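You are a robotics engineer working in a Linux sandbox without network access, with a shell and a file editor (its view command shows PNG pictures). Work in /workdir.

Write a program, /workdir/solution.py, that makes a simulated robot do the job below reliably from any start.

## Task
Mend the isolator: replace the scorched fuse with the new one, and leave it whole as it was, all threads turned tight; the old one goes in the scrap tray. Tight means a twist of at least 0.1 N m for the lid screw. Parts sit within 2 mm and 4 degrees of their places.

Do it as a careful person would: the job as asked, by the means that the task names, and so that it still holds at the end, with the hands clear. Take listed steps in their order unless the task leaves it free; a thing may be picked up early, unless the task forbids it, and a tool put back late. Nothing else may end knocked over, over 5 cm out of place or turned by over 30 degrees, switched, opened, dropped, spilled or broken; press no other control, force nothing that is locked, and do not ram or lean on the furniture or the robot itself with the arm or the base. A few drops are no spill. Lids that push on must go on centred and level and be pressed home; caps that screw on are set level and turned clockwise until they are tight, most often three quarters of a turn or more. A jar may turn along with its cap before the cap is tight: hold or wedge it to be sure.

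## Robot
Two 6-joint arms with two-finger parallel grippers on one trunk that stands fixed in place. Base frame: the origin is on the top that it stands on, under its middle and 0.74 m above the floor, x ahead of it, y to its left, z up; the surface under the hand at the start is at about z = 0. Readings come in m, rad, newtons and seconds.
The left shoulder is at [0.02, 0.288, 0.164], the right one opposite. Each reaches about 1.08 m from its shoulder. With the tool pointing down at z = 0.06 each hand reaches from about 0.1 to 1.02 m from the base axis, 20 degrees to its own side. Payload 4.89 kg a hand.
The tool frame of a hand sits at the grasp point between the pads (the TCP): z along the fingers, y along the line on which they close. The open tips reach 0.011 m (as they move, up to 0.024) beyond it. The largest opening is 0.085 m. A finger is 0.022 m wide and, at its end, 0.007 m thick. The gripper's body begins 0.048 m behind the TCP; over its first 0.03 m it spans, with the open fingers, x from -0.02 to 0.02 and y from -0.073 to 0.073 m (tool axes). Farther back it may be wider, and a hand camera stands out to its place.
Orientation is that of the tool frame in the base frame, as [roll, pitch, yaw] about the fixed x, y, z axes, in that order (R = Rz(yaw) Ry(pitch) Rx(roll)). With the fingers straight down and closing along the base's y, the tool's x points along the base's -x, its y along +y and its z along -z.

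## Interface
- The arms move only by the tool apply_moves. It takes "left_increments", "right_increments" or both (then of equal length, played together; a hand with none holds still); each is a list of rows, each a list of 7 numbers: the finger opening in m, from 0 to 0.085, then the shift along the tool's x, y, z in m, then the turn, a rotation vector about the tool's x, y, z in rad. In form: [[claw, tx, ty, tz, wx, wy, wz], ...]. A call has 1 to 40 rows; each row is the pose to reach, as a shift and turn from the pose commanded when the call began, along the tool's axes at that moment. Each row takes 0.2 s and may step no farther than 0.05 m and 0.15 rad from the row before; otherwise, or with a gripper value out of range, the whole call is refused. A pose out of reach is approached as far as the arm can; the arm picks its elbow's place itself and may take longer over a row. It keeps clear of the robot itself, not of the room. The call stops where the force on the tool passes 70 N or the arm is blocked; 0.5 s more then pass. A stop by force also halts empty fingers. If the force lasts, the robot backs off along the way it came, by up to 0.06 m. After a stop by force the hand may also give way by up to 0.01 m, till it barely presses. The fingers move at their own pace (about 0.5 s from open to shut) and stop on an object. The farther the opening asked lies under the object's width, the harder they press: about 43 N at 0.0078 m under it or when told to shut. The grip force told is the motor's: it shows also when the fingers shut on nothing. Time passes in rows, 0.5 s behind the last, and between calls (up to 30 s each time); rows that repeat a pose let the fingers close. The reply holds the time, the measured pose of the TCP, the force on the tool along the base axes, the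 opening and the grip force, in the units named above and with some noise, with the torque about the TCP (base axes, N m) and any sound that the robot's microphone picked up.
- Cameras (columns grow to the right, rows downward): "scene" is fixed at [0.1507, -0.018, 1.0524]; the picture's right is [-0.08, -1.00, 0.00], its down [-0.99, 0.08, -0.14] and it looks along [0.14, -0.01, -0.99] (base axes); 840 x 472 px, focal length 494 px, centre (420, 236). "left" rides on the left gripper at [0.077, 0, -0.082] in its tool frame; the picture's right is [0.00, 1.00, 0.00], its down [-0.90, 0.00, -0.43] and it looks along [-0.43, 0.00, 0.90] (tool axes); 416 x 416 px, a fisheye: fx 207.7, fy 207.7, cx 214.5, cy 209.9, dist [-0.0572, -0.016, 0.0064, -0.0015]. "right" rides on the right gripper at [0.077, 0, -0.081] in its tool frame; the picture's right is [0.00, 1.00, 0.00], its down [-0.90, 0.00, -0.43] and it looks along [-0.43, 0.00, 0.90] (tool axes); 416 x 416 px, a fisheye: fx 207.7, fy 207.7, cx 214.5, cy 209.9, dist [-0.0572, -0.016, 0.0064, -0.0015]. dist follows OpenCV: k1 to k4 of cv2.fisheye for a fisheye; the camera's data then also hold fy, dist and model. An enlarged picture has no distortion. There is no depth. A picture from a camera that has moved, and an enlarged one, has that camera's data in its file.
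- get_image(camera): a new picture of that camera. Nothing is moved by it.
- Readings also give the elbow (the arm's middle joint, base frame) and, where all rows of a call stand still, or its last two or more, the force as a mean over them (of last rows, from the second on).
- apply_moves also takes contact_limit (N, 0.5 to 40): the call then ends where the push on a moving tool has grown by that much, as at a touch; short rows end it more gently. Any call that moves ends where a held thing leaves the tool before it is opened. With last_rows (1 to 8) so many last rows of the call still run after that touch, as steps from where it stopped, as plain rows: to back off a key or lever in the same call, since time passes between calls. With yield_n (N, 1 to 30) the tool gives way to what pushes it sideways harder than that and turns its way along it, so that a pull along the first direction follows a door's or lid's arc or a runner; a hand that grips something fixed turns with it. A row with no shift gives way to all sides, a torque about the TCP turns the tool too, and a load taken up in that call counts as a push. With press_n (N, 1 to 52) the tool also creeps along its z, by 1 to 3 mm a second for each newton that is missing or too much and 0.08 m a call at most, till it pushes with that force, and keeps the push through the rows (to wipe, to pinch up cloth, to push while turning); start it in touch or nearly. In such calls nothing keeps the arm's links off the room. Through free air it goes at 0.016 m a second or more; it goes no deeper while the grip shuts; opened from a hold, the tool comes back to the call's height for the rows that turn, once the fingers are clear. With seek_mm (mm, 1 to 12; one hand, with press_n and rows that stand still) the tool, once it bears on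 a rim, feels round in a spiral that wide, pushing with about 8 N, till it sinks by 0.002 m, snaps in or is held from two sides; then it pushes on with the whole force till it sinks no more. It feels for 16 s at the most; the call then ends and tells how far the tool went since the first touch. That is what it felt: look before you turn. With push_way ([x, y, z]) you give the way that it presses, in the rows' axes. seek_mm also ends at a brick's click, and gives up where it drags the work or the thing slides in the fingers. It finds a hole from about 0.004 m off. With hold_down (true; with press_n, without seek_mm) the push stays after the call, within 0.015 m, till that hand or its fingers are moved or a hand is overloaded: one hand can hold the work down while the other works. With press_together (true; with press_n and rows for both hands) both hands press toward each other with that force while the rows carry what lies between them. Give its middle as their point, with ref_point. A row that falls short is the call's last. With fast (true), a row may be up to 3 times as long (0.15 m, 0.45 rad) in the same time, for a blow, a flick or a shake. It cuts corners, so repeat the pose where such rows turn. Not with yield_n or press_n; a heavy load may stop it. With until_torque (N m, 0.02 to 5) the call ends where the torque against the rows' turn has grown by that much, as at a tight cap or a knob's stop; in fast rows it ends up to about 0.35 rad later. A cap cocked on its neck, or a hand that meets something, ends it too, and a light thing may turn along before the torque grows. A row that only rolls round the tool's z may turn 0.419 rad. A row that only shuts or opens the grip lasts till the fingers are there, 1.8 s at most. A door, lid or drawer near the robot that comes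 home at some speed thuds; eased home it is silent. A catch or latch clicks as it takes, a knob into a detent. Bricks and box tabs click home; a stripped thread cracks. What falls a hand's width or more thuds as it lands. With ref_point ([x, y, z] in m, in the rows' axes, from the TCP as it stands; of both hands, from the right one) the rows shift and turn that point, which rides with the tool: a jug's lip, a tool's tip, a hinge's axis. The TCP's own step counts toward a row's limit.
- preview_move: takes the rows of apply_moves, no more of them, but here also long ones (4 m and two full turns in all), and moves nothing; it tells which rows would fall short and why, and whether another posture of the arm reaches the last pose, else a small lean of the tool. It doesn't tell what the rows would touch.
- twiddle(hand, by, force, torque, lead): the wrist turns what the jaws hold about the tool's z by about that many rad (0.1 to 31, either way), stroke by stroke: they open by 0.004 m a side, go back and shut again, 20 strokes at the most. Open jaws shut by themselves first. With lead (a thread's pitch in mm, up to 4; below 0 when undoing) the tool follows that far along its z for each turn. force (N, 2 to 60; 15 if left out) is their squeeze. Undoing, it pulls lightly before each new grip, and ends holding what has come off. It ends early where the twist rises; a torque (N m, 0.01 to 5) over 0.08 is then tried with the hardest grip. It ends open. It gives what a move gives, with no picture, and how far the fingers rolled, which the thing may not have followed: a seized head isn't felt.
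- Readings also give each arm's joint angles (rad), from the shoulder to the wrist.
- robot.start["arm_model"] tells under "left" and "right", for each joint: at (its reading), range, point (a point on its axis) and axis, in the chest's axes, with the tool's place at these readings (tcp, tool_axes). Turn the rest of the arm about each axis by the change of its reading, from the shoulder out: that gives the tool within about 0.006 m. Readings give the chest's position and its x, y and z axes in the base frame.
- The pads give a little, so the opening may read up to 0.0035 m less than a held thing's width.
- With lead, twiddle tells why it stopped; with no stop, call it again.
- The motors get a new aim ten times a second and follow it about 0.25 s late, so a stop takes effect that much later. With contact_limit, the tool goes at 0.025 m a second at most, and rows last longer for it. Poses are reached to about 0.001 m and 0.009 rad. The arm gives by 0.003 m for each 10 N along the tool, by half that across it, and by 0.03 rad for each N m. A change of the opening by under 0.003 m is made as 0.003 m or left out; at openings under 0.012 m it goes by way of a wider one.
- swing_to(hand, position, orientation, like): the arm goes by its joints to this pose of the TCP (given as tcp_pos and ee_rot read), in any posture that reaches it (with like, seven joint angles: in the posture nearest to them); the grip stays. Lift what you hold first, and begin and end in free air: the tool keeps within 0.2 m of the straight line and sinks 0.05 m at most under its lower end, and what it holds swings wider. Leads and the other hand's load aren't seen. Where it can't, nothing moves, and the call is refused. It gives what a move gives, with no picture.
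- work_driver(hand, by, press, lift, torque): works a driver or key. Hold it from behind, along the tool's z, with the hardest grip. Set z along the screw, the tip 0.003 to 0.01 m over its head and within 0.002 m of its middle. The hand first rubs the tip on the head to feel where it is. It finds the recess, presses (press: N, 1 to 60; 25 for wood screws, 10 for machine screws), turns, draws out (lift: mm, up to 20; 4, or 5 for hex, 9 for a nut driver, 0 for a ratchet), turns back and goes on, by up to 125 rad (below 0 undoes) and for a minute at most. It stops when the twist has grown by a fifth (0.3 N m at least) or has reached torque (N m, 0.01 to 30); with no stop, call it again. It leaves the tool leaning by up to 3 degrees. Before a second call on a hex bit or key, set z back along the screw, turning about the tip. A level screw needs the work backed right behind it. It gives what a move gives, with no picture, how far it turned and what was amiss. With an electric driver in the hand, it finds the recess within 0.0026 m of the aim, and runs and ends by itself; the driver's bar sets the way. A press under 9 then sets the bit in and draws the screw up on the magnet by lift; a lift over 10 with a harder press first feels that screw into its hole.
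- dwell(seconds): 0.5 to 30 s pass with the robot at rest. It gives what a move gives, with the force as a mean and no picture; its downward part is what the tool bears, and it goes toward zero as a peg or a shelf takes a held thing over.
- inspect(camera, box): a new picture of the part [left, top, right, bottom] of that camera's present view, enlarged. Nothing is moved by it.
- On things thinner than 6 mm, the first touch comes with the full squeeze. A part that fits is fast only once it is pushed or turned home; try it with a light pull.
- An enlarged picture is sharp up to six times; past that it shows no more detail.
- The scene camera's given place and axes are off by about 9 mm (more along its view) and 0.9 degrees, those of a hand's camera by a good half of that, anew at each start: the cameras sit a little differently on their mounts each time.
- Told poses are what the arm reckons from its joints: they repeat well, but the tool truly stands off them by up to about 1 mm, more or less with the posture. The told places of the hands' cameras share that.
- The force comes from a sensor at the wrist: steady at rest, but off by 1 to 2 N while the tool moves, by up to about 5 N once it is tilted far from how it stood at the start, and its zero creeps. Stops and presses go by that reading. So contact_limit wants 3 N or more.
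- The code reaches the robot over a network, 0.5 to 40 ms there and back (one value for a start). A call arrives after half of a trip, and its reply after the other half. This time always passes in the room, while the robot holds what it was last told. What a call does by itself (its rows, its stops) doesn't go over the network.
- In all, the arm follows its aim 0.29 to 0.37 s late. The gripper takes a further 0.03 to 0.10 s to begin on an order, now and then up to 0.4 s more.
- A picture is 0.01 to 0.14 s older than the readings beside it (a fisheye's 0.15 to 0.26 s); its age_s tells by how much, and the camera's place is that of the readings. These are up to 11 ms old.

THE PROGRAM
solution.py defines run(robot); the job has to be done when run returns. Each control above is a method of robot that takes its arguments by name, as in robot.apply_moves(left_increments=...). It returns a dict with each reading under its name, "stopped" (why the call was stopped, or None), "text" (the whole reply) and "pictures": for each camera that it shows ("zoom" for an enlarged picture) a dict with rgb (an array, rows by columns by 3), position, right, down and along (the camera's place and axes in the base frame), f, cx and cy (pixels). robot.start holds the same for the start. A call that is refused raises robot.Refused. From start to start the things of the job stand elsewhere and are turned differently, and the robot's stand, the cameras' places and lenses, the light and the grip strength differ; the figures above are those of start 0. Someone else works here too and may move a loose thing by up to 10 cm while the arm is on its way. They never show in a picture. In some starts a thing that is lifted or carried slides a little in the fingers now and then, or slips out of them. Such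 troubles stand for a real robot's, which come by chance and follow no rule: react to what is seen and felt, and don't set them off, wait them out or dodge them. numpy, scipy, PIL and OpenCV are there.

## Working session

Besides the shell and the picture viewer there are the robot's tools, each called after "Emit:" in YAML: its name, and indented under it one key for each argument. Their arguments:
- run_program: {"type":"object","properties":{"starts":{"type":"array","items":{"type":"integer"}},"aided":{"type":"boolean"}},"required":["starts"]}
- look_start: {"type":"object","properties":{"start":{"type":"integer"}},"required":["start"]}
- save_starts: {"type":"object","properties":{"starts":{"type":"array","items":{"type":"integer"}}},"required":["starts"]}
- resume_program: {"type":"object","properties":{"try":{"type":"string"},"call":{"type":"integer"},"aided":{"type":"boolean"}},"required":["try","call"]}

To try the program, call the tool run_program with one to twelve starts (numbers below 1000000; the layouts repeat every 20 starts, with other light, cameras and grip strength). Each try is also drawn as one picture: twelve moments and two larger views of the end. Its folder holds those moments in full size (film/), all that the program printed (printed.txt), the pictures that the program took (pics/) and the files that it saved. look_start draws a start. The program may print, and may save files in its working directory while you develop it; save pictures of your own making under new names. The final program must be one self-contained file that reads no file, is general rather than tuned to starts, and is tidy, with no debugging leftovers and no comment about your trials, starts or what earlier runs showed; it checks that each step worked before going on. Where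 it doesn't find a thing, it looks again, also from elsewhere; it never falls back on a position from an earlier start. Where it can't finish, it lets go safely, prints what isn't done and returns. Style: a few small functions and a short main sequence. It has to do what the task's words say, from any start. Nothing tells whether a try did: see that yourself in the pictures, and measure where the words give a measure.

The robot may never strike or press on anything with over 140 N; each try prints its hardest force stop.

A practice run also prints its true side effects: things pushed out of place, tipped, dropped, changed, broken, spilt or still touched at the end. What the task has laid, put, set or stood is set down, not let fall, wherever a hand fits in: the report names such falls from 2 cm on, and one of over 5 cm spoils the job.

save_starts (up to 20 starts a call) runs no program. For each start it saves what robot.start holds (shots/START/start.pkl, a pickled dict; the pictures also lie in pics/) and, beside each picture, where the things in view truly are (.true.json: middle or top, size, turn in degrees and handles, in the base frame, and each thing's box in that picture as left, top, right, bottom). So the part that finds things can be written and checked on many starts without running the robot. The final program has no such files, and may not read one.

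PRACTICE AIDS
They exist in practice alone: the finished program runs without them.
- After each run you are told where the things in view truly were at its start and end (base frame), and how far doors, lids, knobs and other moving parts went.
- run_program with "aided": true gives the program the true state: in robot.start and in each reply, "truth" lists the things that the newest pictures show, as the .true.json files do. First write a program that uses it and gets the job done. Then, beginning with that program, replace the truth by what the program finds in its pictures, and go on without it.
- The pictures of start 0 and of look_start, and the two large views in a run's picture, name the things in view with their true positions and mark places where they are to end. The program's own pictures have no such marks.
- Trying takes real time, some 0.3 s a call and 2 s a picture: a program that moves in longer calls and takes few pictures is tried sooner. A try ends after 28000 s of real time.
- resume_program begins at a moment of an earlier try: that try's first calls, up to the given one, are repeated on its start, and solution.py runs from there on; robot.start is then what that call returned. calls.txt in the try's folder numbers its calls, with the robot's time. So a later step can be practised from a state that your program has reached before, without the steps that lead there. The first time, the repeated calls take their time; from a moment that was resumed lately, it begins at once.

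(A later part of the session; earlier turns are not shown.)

Emit:
run_program:
  starts: [0,2,3,4,5,6,10,11,13,18]
  aided: true

```text
start 0: the program ran to its end; ended at 733 s after 448 calls; force stops 1, the hardest at 70 N; side effects: wj drivers was pushed out of place; picture: runs/041_start0/film.png
truly, at the start (base frame, m): isolator middle [0.219, -0.066, 0.026], turned -84.0 degrees; isolator lid middle [0.225, -0.065, 0.059], turned -84.0 degrees; new fuse middle [0.46, -0.15, 0.011], turned -80.0 degrees; lid screw middle [0.216, 0.023, 0.049], turned -84.0 degrees; lid screw middle [0.235, -0.152, 0.049], turned -84.0 degrees; orange service plug middle [0.231, -0.113, 0.057], turned -84.0 degrees; scrap top [0.37, 0.185, 0.004], turned -88.0 degrees; electric cross screwdriver middle [0.434, -0.406, 0.159], turned -72.0 degrees; way bar (green end pushed in: it drives in; red: o middle [0.429, -0.407, 0.108], slid to 0.005 (shut -0.005, open 0.005); leaflet middle [0.692, -0.159, 0.133], turned -90.0 degrees; electric cross screwdriver shaft middle [0.435, -0.406, 0.055], turned to -0.0 degrees (shut 0.0, open 360.0); tool block middle [0.435, -0.405, 0.035], turned -72.0 degrees; fuse rest middle [0.4, -0.255, 0.009], turned -87.0 degrees; scrap tray middle [0.37, 0.185, 0.011], turned -88.0 degrees; screw stand middle [0.315, -0.255, 0.009], turned -92.0 degrees
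truly, at the end (base frame, m): isolator middle [0.391, -0.42, 0.026], turned -81.0 degrees; yellow fuse guard middle [0.393, -0.39, 0.037], turned -81.0 degrees; isolator lid middle [0.388, -0.374, 0.065], turned -74.0 degrees; new fuse middle [0.393, -0.39, 0.027], turned -81.0 degrees; lid screw middle [0.135, -0.594, 0.004], turned -135.0 degrees; lid screw middle [0.406, -0.466, 0.034], turned 124.0 degrees; orange service plug middle [0.377, -0.082, 0.027], turned -138.0 degrees; scorched fuse middle [0.37, 0.186, 0.015], turned -88.0 degrees; scrap top [0.37, 0.185, 0.004], turned -88.0 degrees; screw stand middle [0.315, -0.255, 0.009], turned -92.0 degrees; fuse rest middle [0.446, -0.238, 0.009], turned -58.0 degrees; electric cross screwdriver middle [0.324, -0.62, 0.091], turned -154.0 degrees; way bar (green end pushed in: it drives in; red: o middle [0.368, -0.645, 0.091], slid to 0.005 (shut -0.005, open 0.005)
truly, parts that move: way bar (green end pushed in: it drives in; red: o slides from -5 (shut) to 5 (open) mm: 5 at the start, -5 to 5 on the way, 5 at the end; electric cross screwdriver shaft turns from 0 (shut) to 360 (open) degrees: -0 at the start, -5032.5 to 5640.9 on the way, -5032.5 at the end
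['== end 448 733'] ['choose -0.027 [0.2141 0.1105 0.0255]', 'mishap 163 283 there is no room for the arm', 'HIT 179 put the scorched fuse in the scrap tray', 'choose 0.01 [ 0.2249 -0.0564  0.145 ]', 'choose 0.01 [ 0.2244 -0.0561  0.145 ]'] == end 448 733

start 2: the program ran to its end; ended at 703 s after 415 calls; force stops 0; side effects: none; picture: runs/041_start2/film.png
truly, at the start (base frame, m): isolator middle [0.216, -0.123, 0.026], turned -88.0 degrees; isolator lid middle [0.222, -0.123, 0.059], turned -88.0 degrees; new fuse middle [0.354, -0.157, 0.011], turned 90.0 degrees; lid screw middle [0.219, -0.035, 0.049], turned -88.0 degrees; lid screw middle [0.226, -0.211, 0.049], turned -88.0 degrees; orange service plug middle [0.224, -0.171, 0.057], turned -88.0 degrees; scrap top [0.32, 0.135, 0.004], turned -88.0 degrees; electric cross screwdriver middle [0.327, -0.441, 0.159], turned -98.0 degrees; leaflet middle [0.541, -0.096, 0.133], turned -102.0 degrees; way bar (green end pushed in: it drives in; red: o middle [0.323, -0.44, 0.108], slid to 0.005 (shut -0.005, open 0.005); electric cross screwdriver shaft middle [0.328, -0.441, 0.055], turned to -0.0 degrees (shut 0.0, open 360.0); tool block middle [0.328, -0.441, 0.035], turned -98.0 degrees; fuse rest middle [0.35, -0.305, 0.009], turned -87.0 degrees; scrap tray middle [0.32, 0.135, 0.011], turned -88.0 degrees; screw stand middle [0.265, -0.305, 0.009], turned -92.0 degrees
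truly, at the end (base frame, m): isolator middle [0.216, -0.124, 0.026], turned -88.0 degrees; isolator lid middle [0.223, -0.123, 0.059], turned -88.0 degrees; new fuse middle [0.221, -0.093, 0.027], turned 92.0 degrees; lid screw middle [0.219, -0.035, 0.049], turned -103.0 degrees; lid screw middle [0.225, -0.211, 0.049], turned 107.0 degrees; orange service plug middle [0.224, -0.171, 0.057], turned 92.0 degrees; scorched fuse middle [0.32, 0.135, 0.015], turned -88.0 degrees; scrap top [0.32, 0.135, 0.004], turned -88.0 degrees; electric cross screwdriver middle [0.33, -0.443, 0.159], turned -98.0 degrees; way bar (green end pushed in: it drives in; red: o middle [0.324, -0.442, 0.109], slid to 0.005 (shut -0.005, open 0.005); electric cross screwdriver shaft middle [0.328, -0.442, 0.055], turned to 888.3 degrees (shut 0.0, open 360.0); tool block middle [0.328, -0.442, 0.035], turned -98.0 degrees; fuse rest middle [0.35, -0.305, 0.009], turned -87.0 degrees; screw stand middle [0.265, -0.305, 0.009], turned -92.0 degrees; leaflet middle [0.56, -0.089, 0.133], turned -98.0 degrees
truly, parts that move: way bar (green end pushed in: it drives in; red: o slides from -5 (shut) to 5 (open) mm: 5 at the start, -5 to 5 on the way, 5 at the end; electric cross screwdriver shaft turns from 0 (shut) to 360 (open) degrees: -0 at the start, -0 to 4076.8 on the way, 888.3 at the end
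['== end 415 703'] ['DROP plug carry 3 -0.0056', 'mishap 47 89 something slipped out of the fingers', 'choose 0.01 [ 0.2229 -0.1133  0.145 ]'] == end 415 703

start 3: the program ran to its end; ended at 756 s after 443 calls; force stops 0; side effects: none; picture: runs/041_start3/film.png
truly, at the start (base frame, m): isolator middle [0.307, -0.067, 0.026], turned -79.0 degrees; isolator lid middle [0.314, -0.066, 0.059], turned -79.0 degrees; new fuse middle [0.447, -0.357, 0.011], turned 90.0 degrees; lid screw middle [0.298, 0.021, 0.049], turned -79.0 degrees; lid screw middle [0.33, -0.152, 0.049], turned -79.0 degrees; orange service plug middle [0.323, -0.113, 0.057], turned -79.0 degrees; scrap top [0.37, 0.185, 0.004], turned -88.0 degrees; leaflet middle [0.663, 0.014, 0.133], turned -93.0 degrees; scrap tray middle [0.37, 0.185, 0.011], turned -88.0 degrees; fuse rest middle [0.4, -0.255, 0.009], turned -87.0 degrees; electric cross screwdriver middle [0.29, -0.429, 0.159], turned -119.0 degrees; return tags bin middle [0.745, 0.46, 0.04], turned -88.0 degrees; way bar (green end pushed in: it drives in; red: o middle [0.286, -0.427, 0.108], slid to 0.005 (shut -0.005, open 0.005); screw stand middle [0.315, -0.255, 0.009], turned -92.0 degrees; electric cross screwdriver shaft middle [0.291, -0.429, 0.055], turned to -0.0 degrees (shut 0.0, open 360.0); tool block middle [0.291, -0.429, 0.035], turned -119.0 degrees
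truly, at the end (base frame, m): isolator middle [0.307, -0.067, 0.026], turned -80.0 degrees; isolator lid middle [0.314, -0.066, 0.059], turned -80.0 degrees; new fuse middle [0.308, -0.036, 0.027], turned 100.0 degrees; lid screw middle [0.297, 0.02, 0.049], turned 166.0 degrees; lid screw middle [0.329, -0.153, 0.049], turned 16.0 degrees; orange service plug middle [0.322, -0.113, 0.057], turned -80.0 degrees; scorched fuse middle [0.37, 0.186, 0.015], turned -88.0 degrees; scrap top [0.37, 0.185, 0.004], turned -88.0 degrees; electric cross screwdriver middle [0.294, -0.428, 0.159], turned -120.0 degrees; way bar (green end pushed in: it drives in; red: o middle [0.288, -0.426, 0.109], slid to 0.005 (shut -0.005, open 0.005); tool block middle [0.29, -0.429, 0.035], turned -119.0 degrees; fuse rest middle [0.4, -0.255, 0.009], turned -87.0 degrees; screw stand middle [0.315, -0.255, 0.009], turned -92.0 degrees
truly, parts that move: way bar (green end pushed in: it drives in; red: o slides from -5 (shut) to 5 (open) mm: 5 at the start, -5 to 5 on the way, 5 at the end; electric cross screwdriver shaft turns from 0 (shut) to 360 (open) degrees: -0 at the start, -106.2 to 5143.8 on the way, 2006.2 at the end
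['== end 443 756'] ['choose 0.01 [ 0.3127 -0.0567  0.145 ]', 'choose 0.01 [ 0.3122 -0.0566  0.145 ]', 'DROP plug carry 4 0.0097', 'mishap 389 650 something slipped out of the fingers', 'tight -0.018 [ 0.3224 -0.1049  0.17  ]'] == end 443 756

start 4: the program ran to its end; ended at 646 s after 408 calls; force stops 0; side effects: none; picture: runs/041_start4/film.png
truly, at the start (base frame, m): isolator middle [0.17, -0.165, 0.026], turned -103.0 degrees; isolator lid middle [0.176, -0.167, 0.059], turned -103.0 degrees; new fuse middle [0.372, -0.278, 0.011], turned -36.0 degrees; lid screw middle [0.157, -0.253, 0.049], turned -103.0 degrees; orange service plug middle [0.165, -0.214, 0.057], turned -103.0 degrees; scrap top [0.32, 0.085, 0.004], turned -88.0 degrees; leaflet middle [0.615, -0.08, 0.133], turned -93.0 degrees; electric cross screwdriver middle [0.205, -0.509, 0.159], turned -89.0 degrees; way bar (green end pushed in: it drives in; red: o middle [0.2, -0.509, 0.108], slid to 0.005 (shut -0.005, open 0.005); fuse rest middle [0.35, -0.355, 0.009], turned -87.0 degrees; electric cross screwdriver shaft middle [0.205, -0.509, 0.055], turned to -0.0 degrees (shut 0.0, open 360.0); tool block middle [0.206, -0.509, 0.035], turned -89.0 degrees; screw stand middle [0.265, -0.355, 0.009], turned -92.0 degrees; scrap tray middle [0.32, 0.085, 0.011], turned -88.0 degrees
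truly, at the end (base frame, m): isolator middle [0.17, -0.165, 0.026], turned -103.0 degrees; yellow fuse guard middle [0.183, -0.137, 0.037], turned -103.0 degrees; isolator lid middle [0.502, -0.426, 0.017], turned -86.0 degrees; new fuse middle [0.183, -0.138, 0.027], turned 77.0 degrees; lid screw middle [0.497, -0.337, 0.01], turned -67.0 degrees; lid screw middle [0.501, -0.515, 0.011], turned 94.0 degrees; orange service plug middle [0.31, -0.19, 0.027], turned -103.0 degrees; scorched fuse middle [0.32, 0.086, 0.015], turned -88.0 degrees; scrap top [0.32, 0.085, 0.004], turned -88.0 degrees; electric cross screwdriver middle [0.207, -0.512, 0.159], turned -90.0 degrees; fuse rest middle [0.35, -0.355, 0.009], turned -87.0 degrees; way bar (green end pushed in: it drives in; red: o middle [0.211, -0.51, 0.108], slid to -0.005 (shut -0.005, open 0.005); screw stand middle [0.265, -0.355, 0.009], turned -92.0 degrees; tool block middle [0.205, -0.509, 0.035], turned -89.0 degrees; leaflet middle [0.615, -0.08, 0.133], turned -93.0 degrees
truly, parts that move: way bar (green end pushed in: it drives in; red: o slides from -5 (shut) to 5 (open) mm: 5 at the start, -5 to 5 on the way, -5 at the end; electric cross screwdriver shaft turns from 0 (shut) to 360 (open) degrees: -0 at the start, -0 to 5640.7 on the way, 5640.7 at the end
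['== end 408 646'] ['choose 0.01 [ 0.1779 -0.1581  0.145 ]', 'pinch guard 0.0003 0.058', 'choose 0.01 [ 0.178  -0.1579  0.145 ]', 'mishap 326 552 the lid is not to be made out', 'mishap 346 575 the lid is not to be made out'] == end 408 646

start 5: the program ran to its end; ended at 658 s after 407 calls; force stops 0; side effects: none; picture: runs/041_start5/film.png
truly, at the start (base frame, m): isolator middle [0.353, -0.095, 0.026], turned -56.0 degrees; isolator lid middle [0.358, -0.092, 0.059], turned -56.0 degrees; new fuse middle [0.155, -0.167, 0.011], turned -105.0 degrees; lid screw middle [0.309, -0.019, 0.049], turned -56.0 degrees; lid screw middle [0.407, -0.165, 0.049], turned -56.0 degrees; orange service plug middle [0.385, -0.131, 0.057], turned -56.0 degrees; scrap top [0.32, 0.135, 0.004], turned -88.0 degrees; electric cross screwdriver middle [0.325, -0.479, 0.159], turned -93.0 degrees; leaflet middle [0.624, -0.009, 0.133], turned -96.0 degrees; way bar (green end pushed in: it drives in; red: o middle [0.321, -0.479, 0.108], slid to 0.005 (shut -0.005, open 0.005); electric cross screwdriver shaft middle [0.326, -0.479, 0.055], turned to -0.0 degrees (shut 0.0, open 360.0); fuse rest middle [0.35, -0.305, 0.009], turned -87.0 degrees; tool block middle [0.326, -0.479, 0.035], turned -93.0 degrees; return tags bin middle [0.695, 0.41, 0.04], turned -88.0 degrees; scrap tray middle [0.32, 0.135, 0.011], turned -88.0 degrees; screw stand middle [0.265, -0.305, 0.009], turned -92.0 degrees
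truly, at the end (base frame, m): isolator middle [0.352, -0.096, 0.026], turned -56.0 degrees; isolator lid middle [0.357, -0.091, 0.059], turned -56.0 degrees; lid screw middle [0.308, -0.019, 0.049], turned -85.0 degrees; lid screw middle [0.406, -0.165, 0.049], turned 149.0 degrees; orange service plug middle [0.384, -0.132, 0.057], turned -56.0 degrees; scorched fuse middle [0.321, 0.136, 0.015], turned -88.0 degrees; scrap top [0.32, 0.135, 0.004], turned -88.0 degrees; electric cross screwdriver middle [0.327, -0.48, 0.159], turned -93.0 degrees; way bar (green end pushed in: it drives in; red: o middle [0.321, -0.48, 0.109], slid to 0.005 (shut -0.005, open 0.005); fuse rest middle [0.35, -0.305, 0.009], turned -87.0 degrees; screw stand middle [0.265, -0.305, 0.009], turned -92.0 degrees; tool block middle [0.325, -0.48, 0.035], turned -93.0 degrees
truly, parts that move: way bar (green end pushed in: it drives in; red: o slides from -5 (shut) to 5 (open) mm: 5 at the start, -5 to 5 on the way, 5 at the end; electric cross screwdriver shaft turns from 0 (shut) to 360 (open) degrees: -0 at the start, -0 to 4709 on the way, 1529.4 at the end
['== end 407 658'] ['choose 0.01 [ 0.3519 -0.0841  0.145 ]'] == end 407 658

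start 6: the program ran to its end; ended at 186 s after 105 calls; force stops 0; side effects: none; picture: runs/041_start6/film.png
truly, at the start (base frame, m): isolator middle [0.154, -0.144, 0.026], turned -102.0 degrees; isolator lid middle [0.16, -0.145, 0.059], turned -102.0 degrees; new fuse middle [0.385, -0.212, 0.011], turned -149.0 degrees; lid screw middle [0.179, -0.059, 0.049], turned -102.0 degrees; lid screw middle [0.141, -0.231, 0.049], turned -102.0 degrees; orange service plug middle [0.15, -0.192, 0.057], turned -102.0 degrees; scrap top [0.27, 0.085, 0.004], turned -88.0 degrees; electric cross screwdriver middle [0.31, -0.48, 0.159], turned -72.0 degrees; way bar (green end pushed in: it drives in; red: o middle [0.306, -0.481, 0.108], slid to 0.005 (shut -0.005, open 0.005); leaflet middle [0.594, -0.159, 0.133], turned -91.0 degrees; electric cross screwdriver shaft middle [0.311, -0.48, 0.055], turned to -0.0 degrees (shut 0.0, open 360.0); scrap tray middle [0.27, 0.085, 0.011], turned -88.0 degrees; tool block middle [0.311, -0.48, 0.035], turned -72.0 degrees; fuse rest middle [0.3, -0.355, 0.009], turned -87.0 degrees
truly, at the end (base frame, m): isolator middle [0.154, -0.144, 0.026], turned -102.0 degrees; isolator lid middle [0.16, -0.145, 0.059], turned -102.0 degrees; new fuse middle [0.385, -0.212, 0.011], turned -149.0 degrees; lid screw middle [0.179, -0.059, 0.049], turned -102.0 degrees; lid screw middle [0.141, -0.231, 0.049], turned -102.0 degrees; orange service plug middle [0.29, -0.169, 0.027], turned -102.0 degrees; scrap top [0.27, 0.085, 0.004], turned -88.0 degrees; fuse rest middle [0.3, -0.355, 0.009], turned -87.0 degrees; tool block middle [0.31, -0.48, 0.035], turned -72.0 degrees; leaflet middle [0.594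, -0.159, 0.133], turned -91.0 degrees; screw stand middle [0.215, -0.355, 0.009], turned -92.0 degrees; return tags bin middle [0.645, 0.36, 0.04], turned -88.0 degrees
truly, parts that move: way bar (green end pushed in: it drives in; red: o slides from -5 (shut) to 5 (open) mm: 5 at the start, 5 to 5 on the way, 5 at the end; electric cross screwdriver shaft turns from 0 (shut) to 360 (open) degrees: -0 at the start, -0 to -0 on the way, -0 at the end
['== end 105 186'] ['choose 0.004 [ 0.1464 -0.2801  0.3   ]', 'tight 0.004 [ 0.1464 -0.2801  0.3   ]', 'tight 0.003 [ 0.1551 -0.1805  0.19  ]', 'DROP screwdriver carry 6 -0.0115', 'mishap 69 130 something slipped out of the fingers'] == end 105 186

start 10: the program ran to its end; ended at 802 s after 503 calls; force stops 0; side effects: wj drivers was pushed out of place; picture: runs/041_start10/film.png
truly, at the start (base frame, m): isolator middle [0.231, -0.092, 0.026], turned -71.0 degrees; isolator lid middle [0.237, -0.09, 0.059], turned -71.0 degrees; new fuse middle [0.446, -0.255, 0.011], turned -97.0 degrees; lid screw middle [0.208, -0.007, 0.049], turned -71.0 degrees; lid screw middle [0.266, -0.173, 0.049], turned -71.0 degrees; orange service plug middle [0.253, -0.135, 0.057], turned -71.0 degrees; scrap top [0.32, 0.135, 0.004], turned -88.0 degrees; leaflet middle [0.652, -0.007, 0.133], turned -87.0 degrees; return tags bin middle [0.695, 0.41, 0.04], turned -88.0 degrees; scrap tray middle [0.32, 0.135, 0.011], turned -88.0 degrees; fuse rest middle [0.35, -0.305, 0.009], turned -87.0 degrees; electric cross screwdriver middle [0.238, -0.466, 0.159], turned -109.0 degrees
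truly, at the end (base frame, m): isolator middle [0.267, -0.479, 0.026], turned 91.0 degrees; isolator lid middle [0.26, -0.478, 0.059], turned 90.0 degrees; new fuse middle [0.26, -0.508, 0.027], turned 91.0 degrees; lid screw middle [0.501, -0.458, 0.004], turned 38.0 degrees; orange service plug middle [0.368, -0.097, 0.017], turned -104.0 degrees; scorched fuse middle [0.32, 0.137, 0.015], turned -88.0 degrees; scrap top [0.32, 0.135, 0.004], turned -88.0 degrees; fuse rest middle [0.35, -0.305, 0.009], turned -87.0 degrees; screw stand middle [0.265, -0.305, 0.009], turned -92.0 degrees; electric cross screwdriver shaft middle [0.133, -0.584, 0.118], turned to 2947.6 degrees (shut 0.0, open 360.0)
truly, parts that move: way bar (green end pushed in: it drives in; red: o slides from -5 (shut) to 5 (open) mm: 5 at the start, -5 to 5 on the way, 5 at the end; electric cross screwdriver shaft turns from 0 (shut) to 360 (open) degrees: -0 at the start, -0 to 4765.1 on the way, 2947.6 at the end
['== end 503 802'] ['pinch new fuse -0.0007 0.0358', 'choose 0.01 [ 0.2338 -0.0817  0.145 ]', 'DROP lid carry 4 -0.0079', 'mishap 270 453 something slipped out of the fingers', 'choose 0.01 [ 0.2331 -0.0809  0.145 ]'] == end 503 802

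start 11: the program ran to its end; ended at 1534 s after 947 calls; force stops 0; side effects: none; picture: runs/041_start11/film.png
truly, at the start (base frame, m): isolator middle [0.238, -0.105, 0.026], turned -59.0 degrees; isolator lid middle [0.244, -0.101, 0.059], turned -59.0 degrees; new fuse middle [0.448, -0.35, 0.011], turned 66.0 degrees; lid screw middle [0.199, -0.026, 0.049], turned -59.0 degrees; lid screw middle [0.289, -0.177, 0.049], turned -59.0 degrees; orange service plug middle [0.268, -0.143, 0.057], turned -59.0 degrees; scrap top [0.32, 0.135, 0.004], turned -88.0 degrees; electric cross screwdriver middle [0.27, -0.484, 0.159], turned -91.0 degrees; way bar (green end pushed in: it drives in; red: o middle [0.266, -0.484, 0.108], slid to 0.005 (shut -0.005, open 0.005); electric cross screwdriver shaft middle [0.271, -0.485, 0.055], turned to -0.0 degrees (shut 0.0, open 360.0); tool block middle [0.271, -0.485, 0.035], turned -91.0 degrees; fuse rest middle [0.35, -0.305, 0.009], turned -87.0 degrees; leaflet middle [0.629, -0.151, 0.133], turned -99.0 degrees; screw stand middle [0.265, -0.305, 0.009], turned -92.0 degrees; scrap tray middle [0.32, 0.135, 0.011], turned -88.0 degrees; return tags bin middle [0.695, 0.41, 0.04], turned -88.0 degrees
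truly, at the end (base frame, m): isolator middle [0.413, -0.166, 0.026], turned 168.0 degrees; yellow fuse guard middle [0.441, -0.179, 0.037], turned 168.0 degrees; isolator lid middle [0.442, -0.262, 0.044], turned 158.0 degrees; new fuse middle [0.441, -0.179, 0.027], turned -12.0 degrees; lid screw middle [0.36, 0.154, 0.008], turned 135.0 degrees; lid screw middle [0.485, -0.445, 0.004], turned 64.0 degrees; orange service plug middle [0.549, -0.42, 0.017], turned 135.0 degrees; scorched fuse middle [0.32, 0.137, 0.015], turned -88.0 degrees; scrap top [0.32, 0.135, 0.004], turned -88.0 degrees; electric cross screwdriver middle [0.273, -0.482, 0.159], turned -91.0 degrees; way bar (green end pushed in: it drives in; red: o middle [0.267, -0.483, 0.109], slid to 0.005 (shut -0.005, open 0.005); fuse rest middle [0.35, -0.305, 0.009], turned -87.0 degrees; electric cross screwdriver shaft middle [0.271, -0.483, 0.055], turned to -2336.8 degrees (shut 0.0, open 360.0); screw stand middle [0.265, -0.305, 0.009], turned -92.0 degrees; tool block middle [0.271, -0.484, 0.035], turned -91.0 degrees; leaflet middle [0.687, -0.17, 0.133], turned -95.0 degrees
truly, parts that move: way bar (green end pushed in: it drives in; red: o slides from -5 (shut) to 5 (open) mm: 5 at the start, -5 to 5 on the way, 5 at the end; electric cross screwdriver shaft turns from 0 (shut) to 360 (open) degrees: -0 at the start, -2336.8 to 4536.3 on the way, -2336.8 at the end
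['== end 947 1534'] ['DROP lid carry 6 -0.0045', 'mishap 147 243 something slipped out of the fingers', 'choose 0.01 [ 0.2403 -0.094   0.145 ]', 'choose 0.01 [ 0.2402 -0.094   0.145 ]', 'choose 0.01 [ 0.2404 -0.0938  0.145 ]'] == end 947 1534

start 13: the program ran to its end; ended at 711 s after 433 calls; force stops 1, the hardest at 70 N; side effects: none; picture: runs/041_start13/film.png
truly, at the start (base frame, m): isolator middle [0.182, -0.08, 0.026], turned -93.0 degrees; isolator lid middle [0.189, -0.08, 0.059], turned -93.0 degrees; new fuse middle [0.314, -0.2, 0.011], turned -4.0 degrees; lid screw middle [0.194, 0.008, 0.049], turned -93.0 degrees; lid screw middle [0.183, -0.168, 0.049], turned -93.0 degrees; orange service plug middle [0.186, -0.128, 0.057], turned -93.0 degrees; scrap top [0.32, 0.135, 0.004], turned -88.0 degrees; electric cross screwdriver middle [0.375, -0.461, 0.159], turned -52.0 degrees; leaflet middle [0.641, -0.149, 0.133], turned -88.0 degrees; way bar (green end pushed in: it drives in; red: o middle [0.371, -0.464, 0.108], slid to 0.005 (shut -0.005, open 0.005); electric cross screwdriver shaft middle [0.376, -0.461, 0.055], turned to -0.0 degrees (shut 0.0, open 360.0); tool block middle [0.376, -0.461, 0.035], turned -52.0 degrees; scrap tray middle [0.32, 0.135, 0.011], turned -88.0 degrees; fuse rest middle [0.35, -0.305, 0.009], turned -87.0 degrees; return tags bin middle [0.695, 0.41, 0.04], turned -88.0 degrees
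truly, at the end (base frame, m): isolator middle [0.181, -0.08, 0.026], turned -94.0 degrees; isolator lid middle [0.187, -0.081, 0.059], turned -94.0 degrees; new fuse middle [0.189, -0.051, 0.027], turned 86.0 degrees; lid screw middle [0.194, 0.007, 0.049], turned -38.0 degrees; lid screw middle [0.181, -0.168, 0.049], turned -141.0 degrees; orange service plug middle [0.184, -0.129, 0.057], turned -94.0 degrees; scorched fuse middle [0.321, 0.135, 0.015], turned -88.0 degrees; scrap top [0.32, 0.135, 0.004], turned -88.0 degrees; electric cross screwdriver middle [0.377, -0.46, 0.159], turned -52.0 degrees; way bar (green end pushed in: it drives in; red: o middle [0.373, -0.463, 0.109], slid to 0.005 (shut -0.005, open 0.005); fuse rest middle [0.35, -0.305, 0.009], turned -87.0 degrees; tool block middle [0.375, -0.46, 0.035], turned -52.0 degrees; screw stand middle [0.265, -0.305, 0.009], turned -92.0 degrees; leaflet middle [0.641, -0.149, 0.133], turned -88.0 degrees
truly, parts that move: way bar (green end pushed in: it drives in; red: o slides from -5 (shut) to 5 (open) mm: 5 at the start, -5 to 5 on the way, 5 at the end; electric cross screwdriver shaft turns from 0 (shut) to 360 (open) degrees: -0 at the start, -0 to 4915 on the way, 1760.2 at the end
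['== end 433 711'] ['HIT 187 put the scorched fuse in the scrap tray', 'DROP scorched fuse lower 0.06 0.0068', 'mishap 201 333 something slipped out of the fingers', 'choose 0.01 [ 0.1887 -0.0709  0.145 ]', 'choose 0.01 [ 0.1888 -0.0709  0.145 ]'] == end 433 711

start 18: the program ran to its end; ended at 744 s after 444 calls; force stops 0; side effects: none; picture: runs/041_start18/film.png
truly, at the start (base frame, m): isolator middle [0.262, -0.072, 0.026], turned -89.0 degrees; isolator lid middle [0.268, -0.072, 0.059], turned -89.0 degrees; new fuse middle [0.465, -0.016, 0.011], turned 27.0 degrees; lid screw middle [0.267, 0.016, 0.049], turned -89.0 degrees; lid screw middle [0.269, -0.16, 0.049], turned -89.0 degrees; orange service plug middle [0.269, -0.12, 0.057], turned -89.0 degrees; scrap top [0.37, 0.185, 0.004], turned -88.0 degrees; leaflet middle [0.644, 0.038, 0.133], turned -80.0 degrees; electric cross screwdriver middle [0.371, -0.43, 0.159], turned -92.0 degrees; way bar (green end pushed in: it drives in; red: o middle [0.367, -0.43, 0.108], slid to 0.005 (shut -0.005, open 0.005); scrap tray middle [0.37, 0.185, 0.011], turned -88.0 degrees; fuse rest middle [0.4, -0.255, 0.009], turned -87.0 degrees; tool block middle [0.372, -0.431, 0.035], turned -92.0 degrees; screw stand middle [0.315, -0.255, 0.009], turned -92.0 degrees; return tags bin middle [0.745, 0.46, 0.04], turned -88.0 degrees
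truly, at the end (base frame, m): isolator middle [0.261, -0.072, 0.026], turned -90.0 degrees; isolator lid middle [0.267, -0.072, 0.059], turned -90.0 degrees; new fuse middle [0.267, -0.042, 0.027], turned 90.0 degrees; lid screw middle [0.268, -0.16, 0.049], turned 33.0 degrees; orange service plug middle [0.268, -0.12, 0.057], turned -90.0 degrees; scorched fuse middle [0.37, 0.186, 0.015], turned -88.0 degrees; scrap top [0.37, 0.185, 0.004], turned -88.0 degrees; electric cross screwdriver middle [0.372, -0.429, 0.159], turned -92.0 degrees; way bar (green end pushed in: it drives in; red: o middle [0.367, -0.429, 0.109], slid to 0.005 (shut -0.005, open 0.005); tool block middle [0.372, -0.431, 0.035], turned -92.0 degrees; fuse rest middle [0.4, -0.255, 0.009], turned -87.0 degrees; screw stand middle [0.315, -0.255, 0.009], turned -92.0 degrees
truly, parts that move: way bar (green end pushed in: it drives in; red: o slides from -5 (shut) to 5 (open) mm: 5 at the start, -5 to 5 on the way, 5 at the end; electric cross screwdriver shaft turns from 0 (shut) to 360 (open) degrees: -0 at the start, -0 to 4840 on the way, 1702.3 at the end
['== end 444 744'] ['choose 0.004 [ 0.4296 -0.0883  0.0255]', 'FLIPPED', 'mishap 192 319 flipped', 'choose 0.01 [ 0.2678 -0.0625  0.145 ]'] == end 444 744
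```

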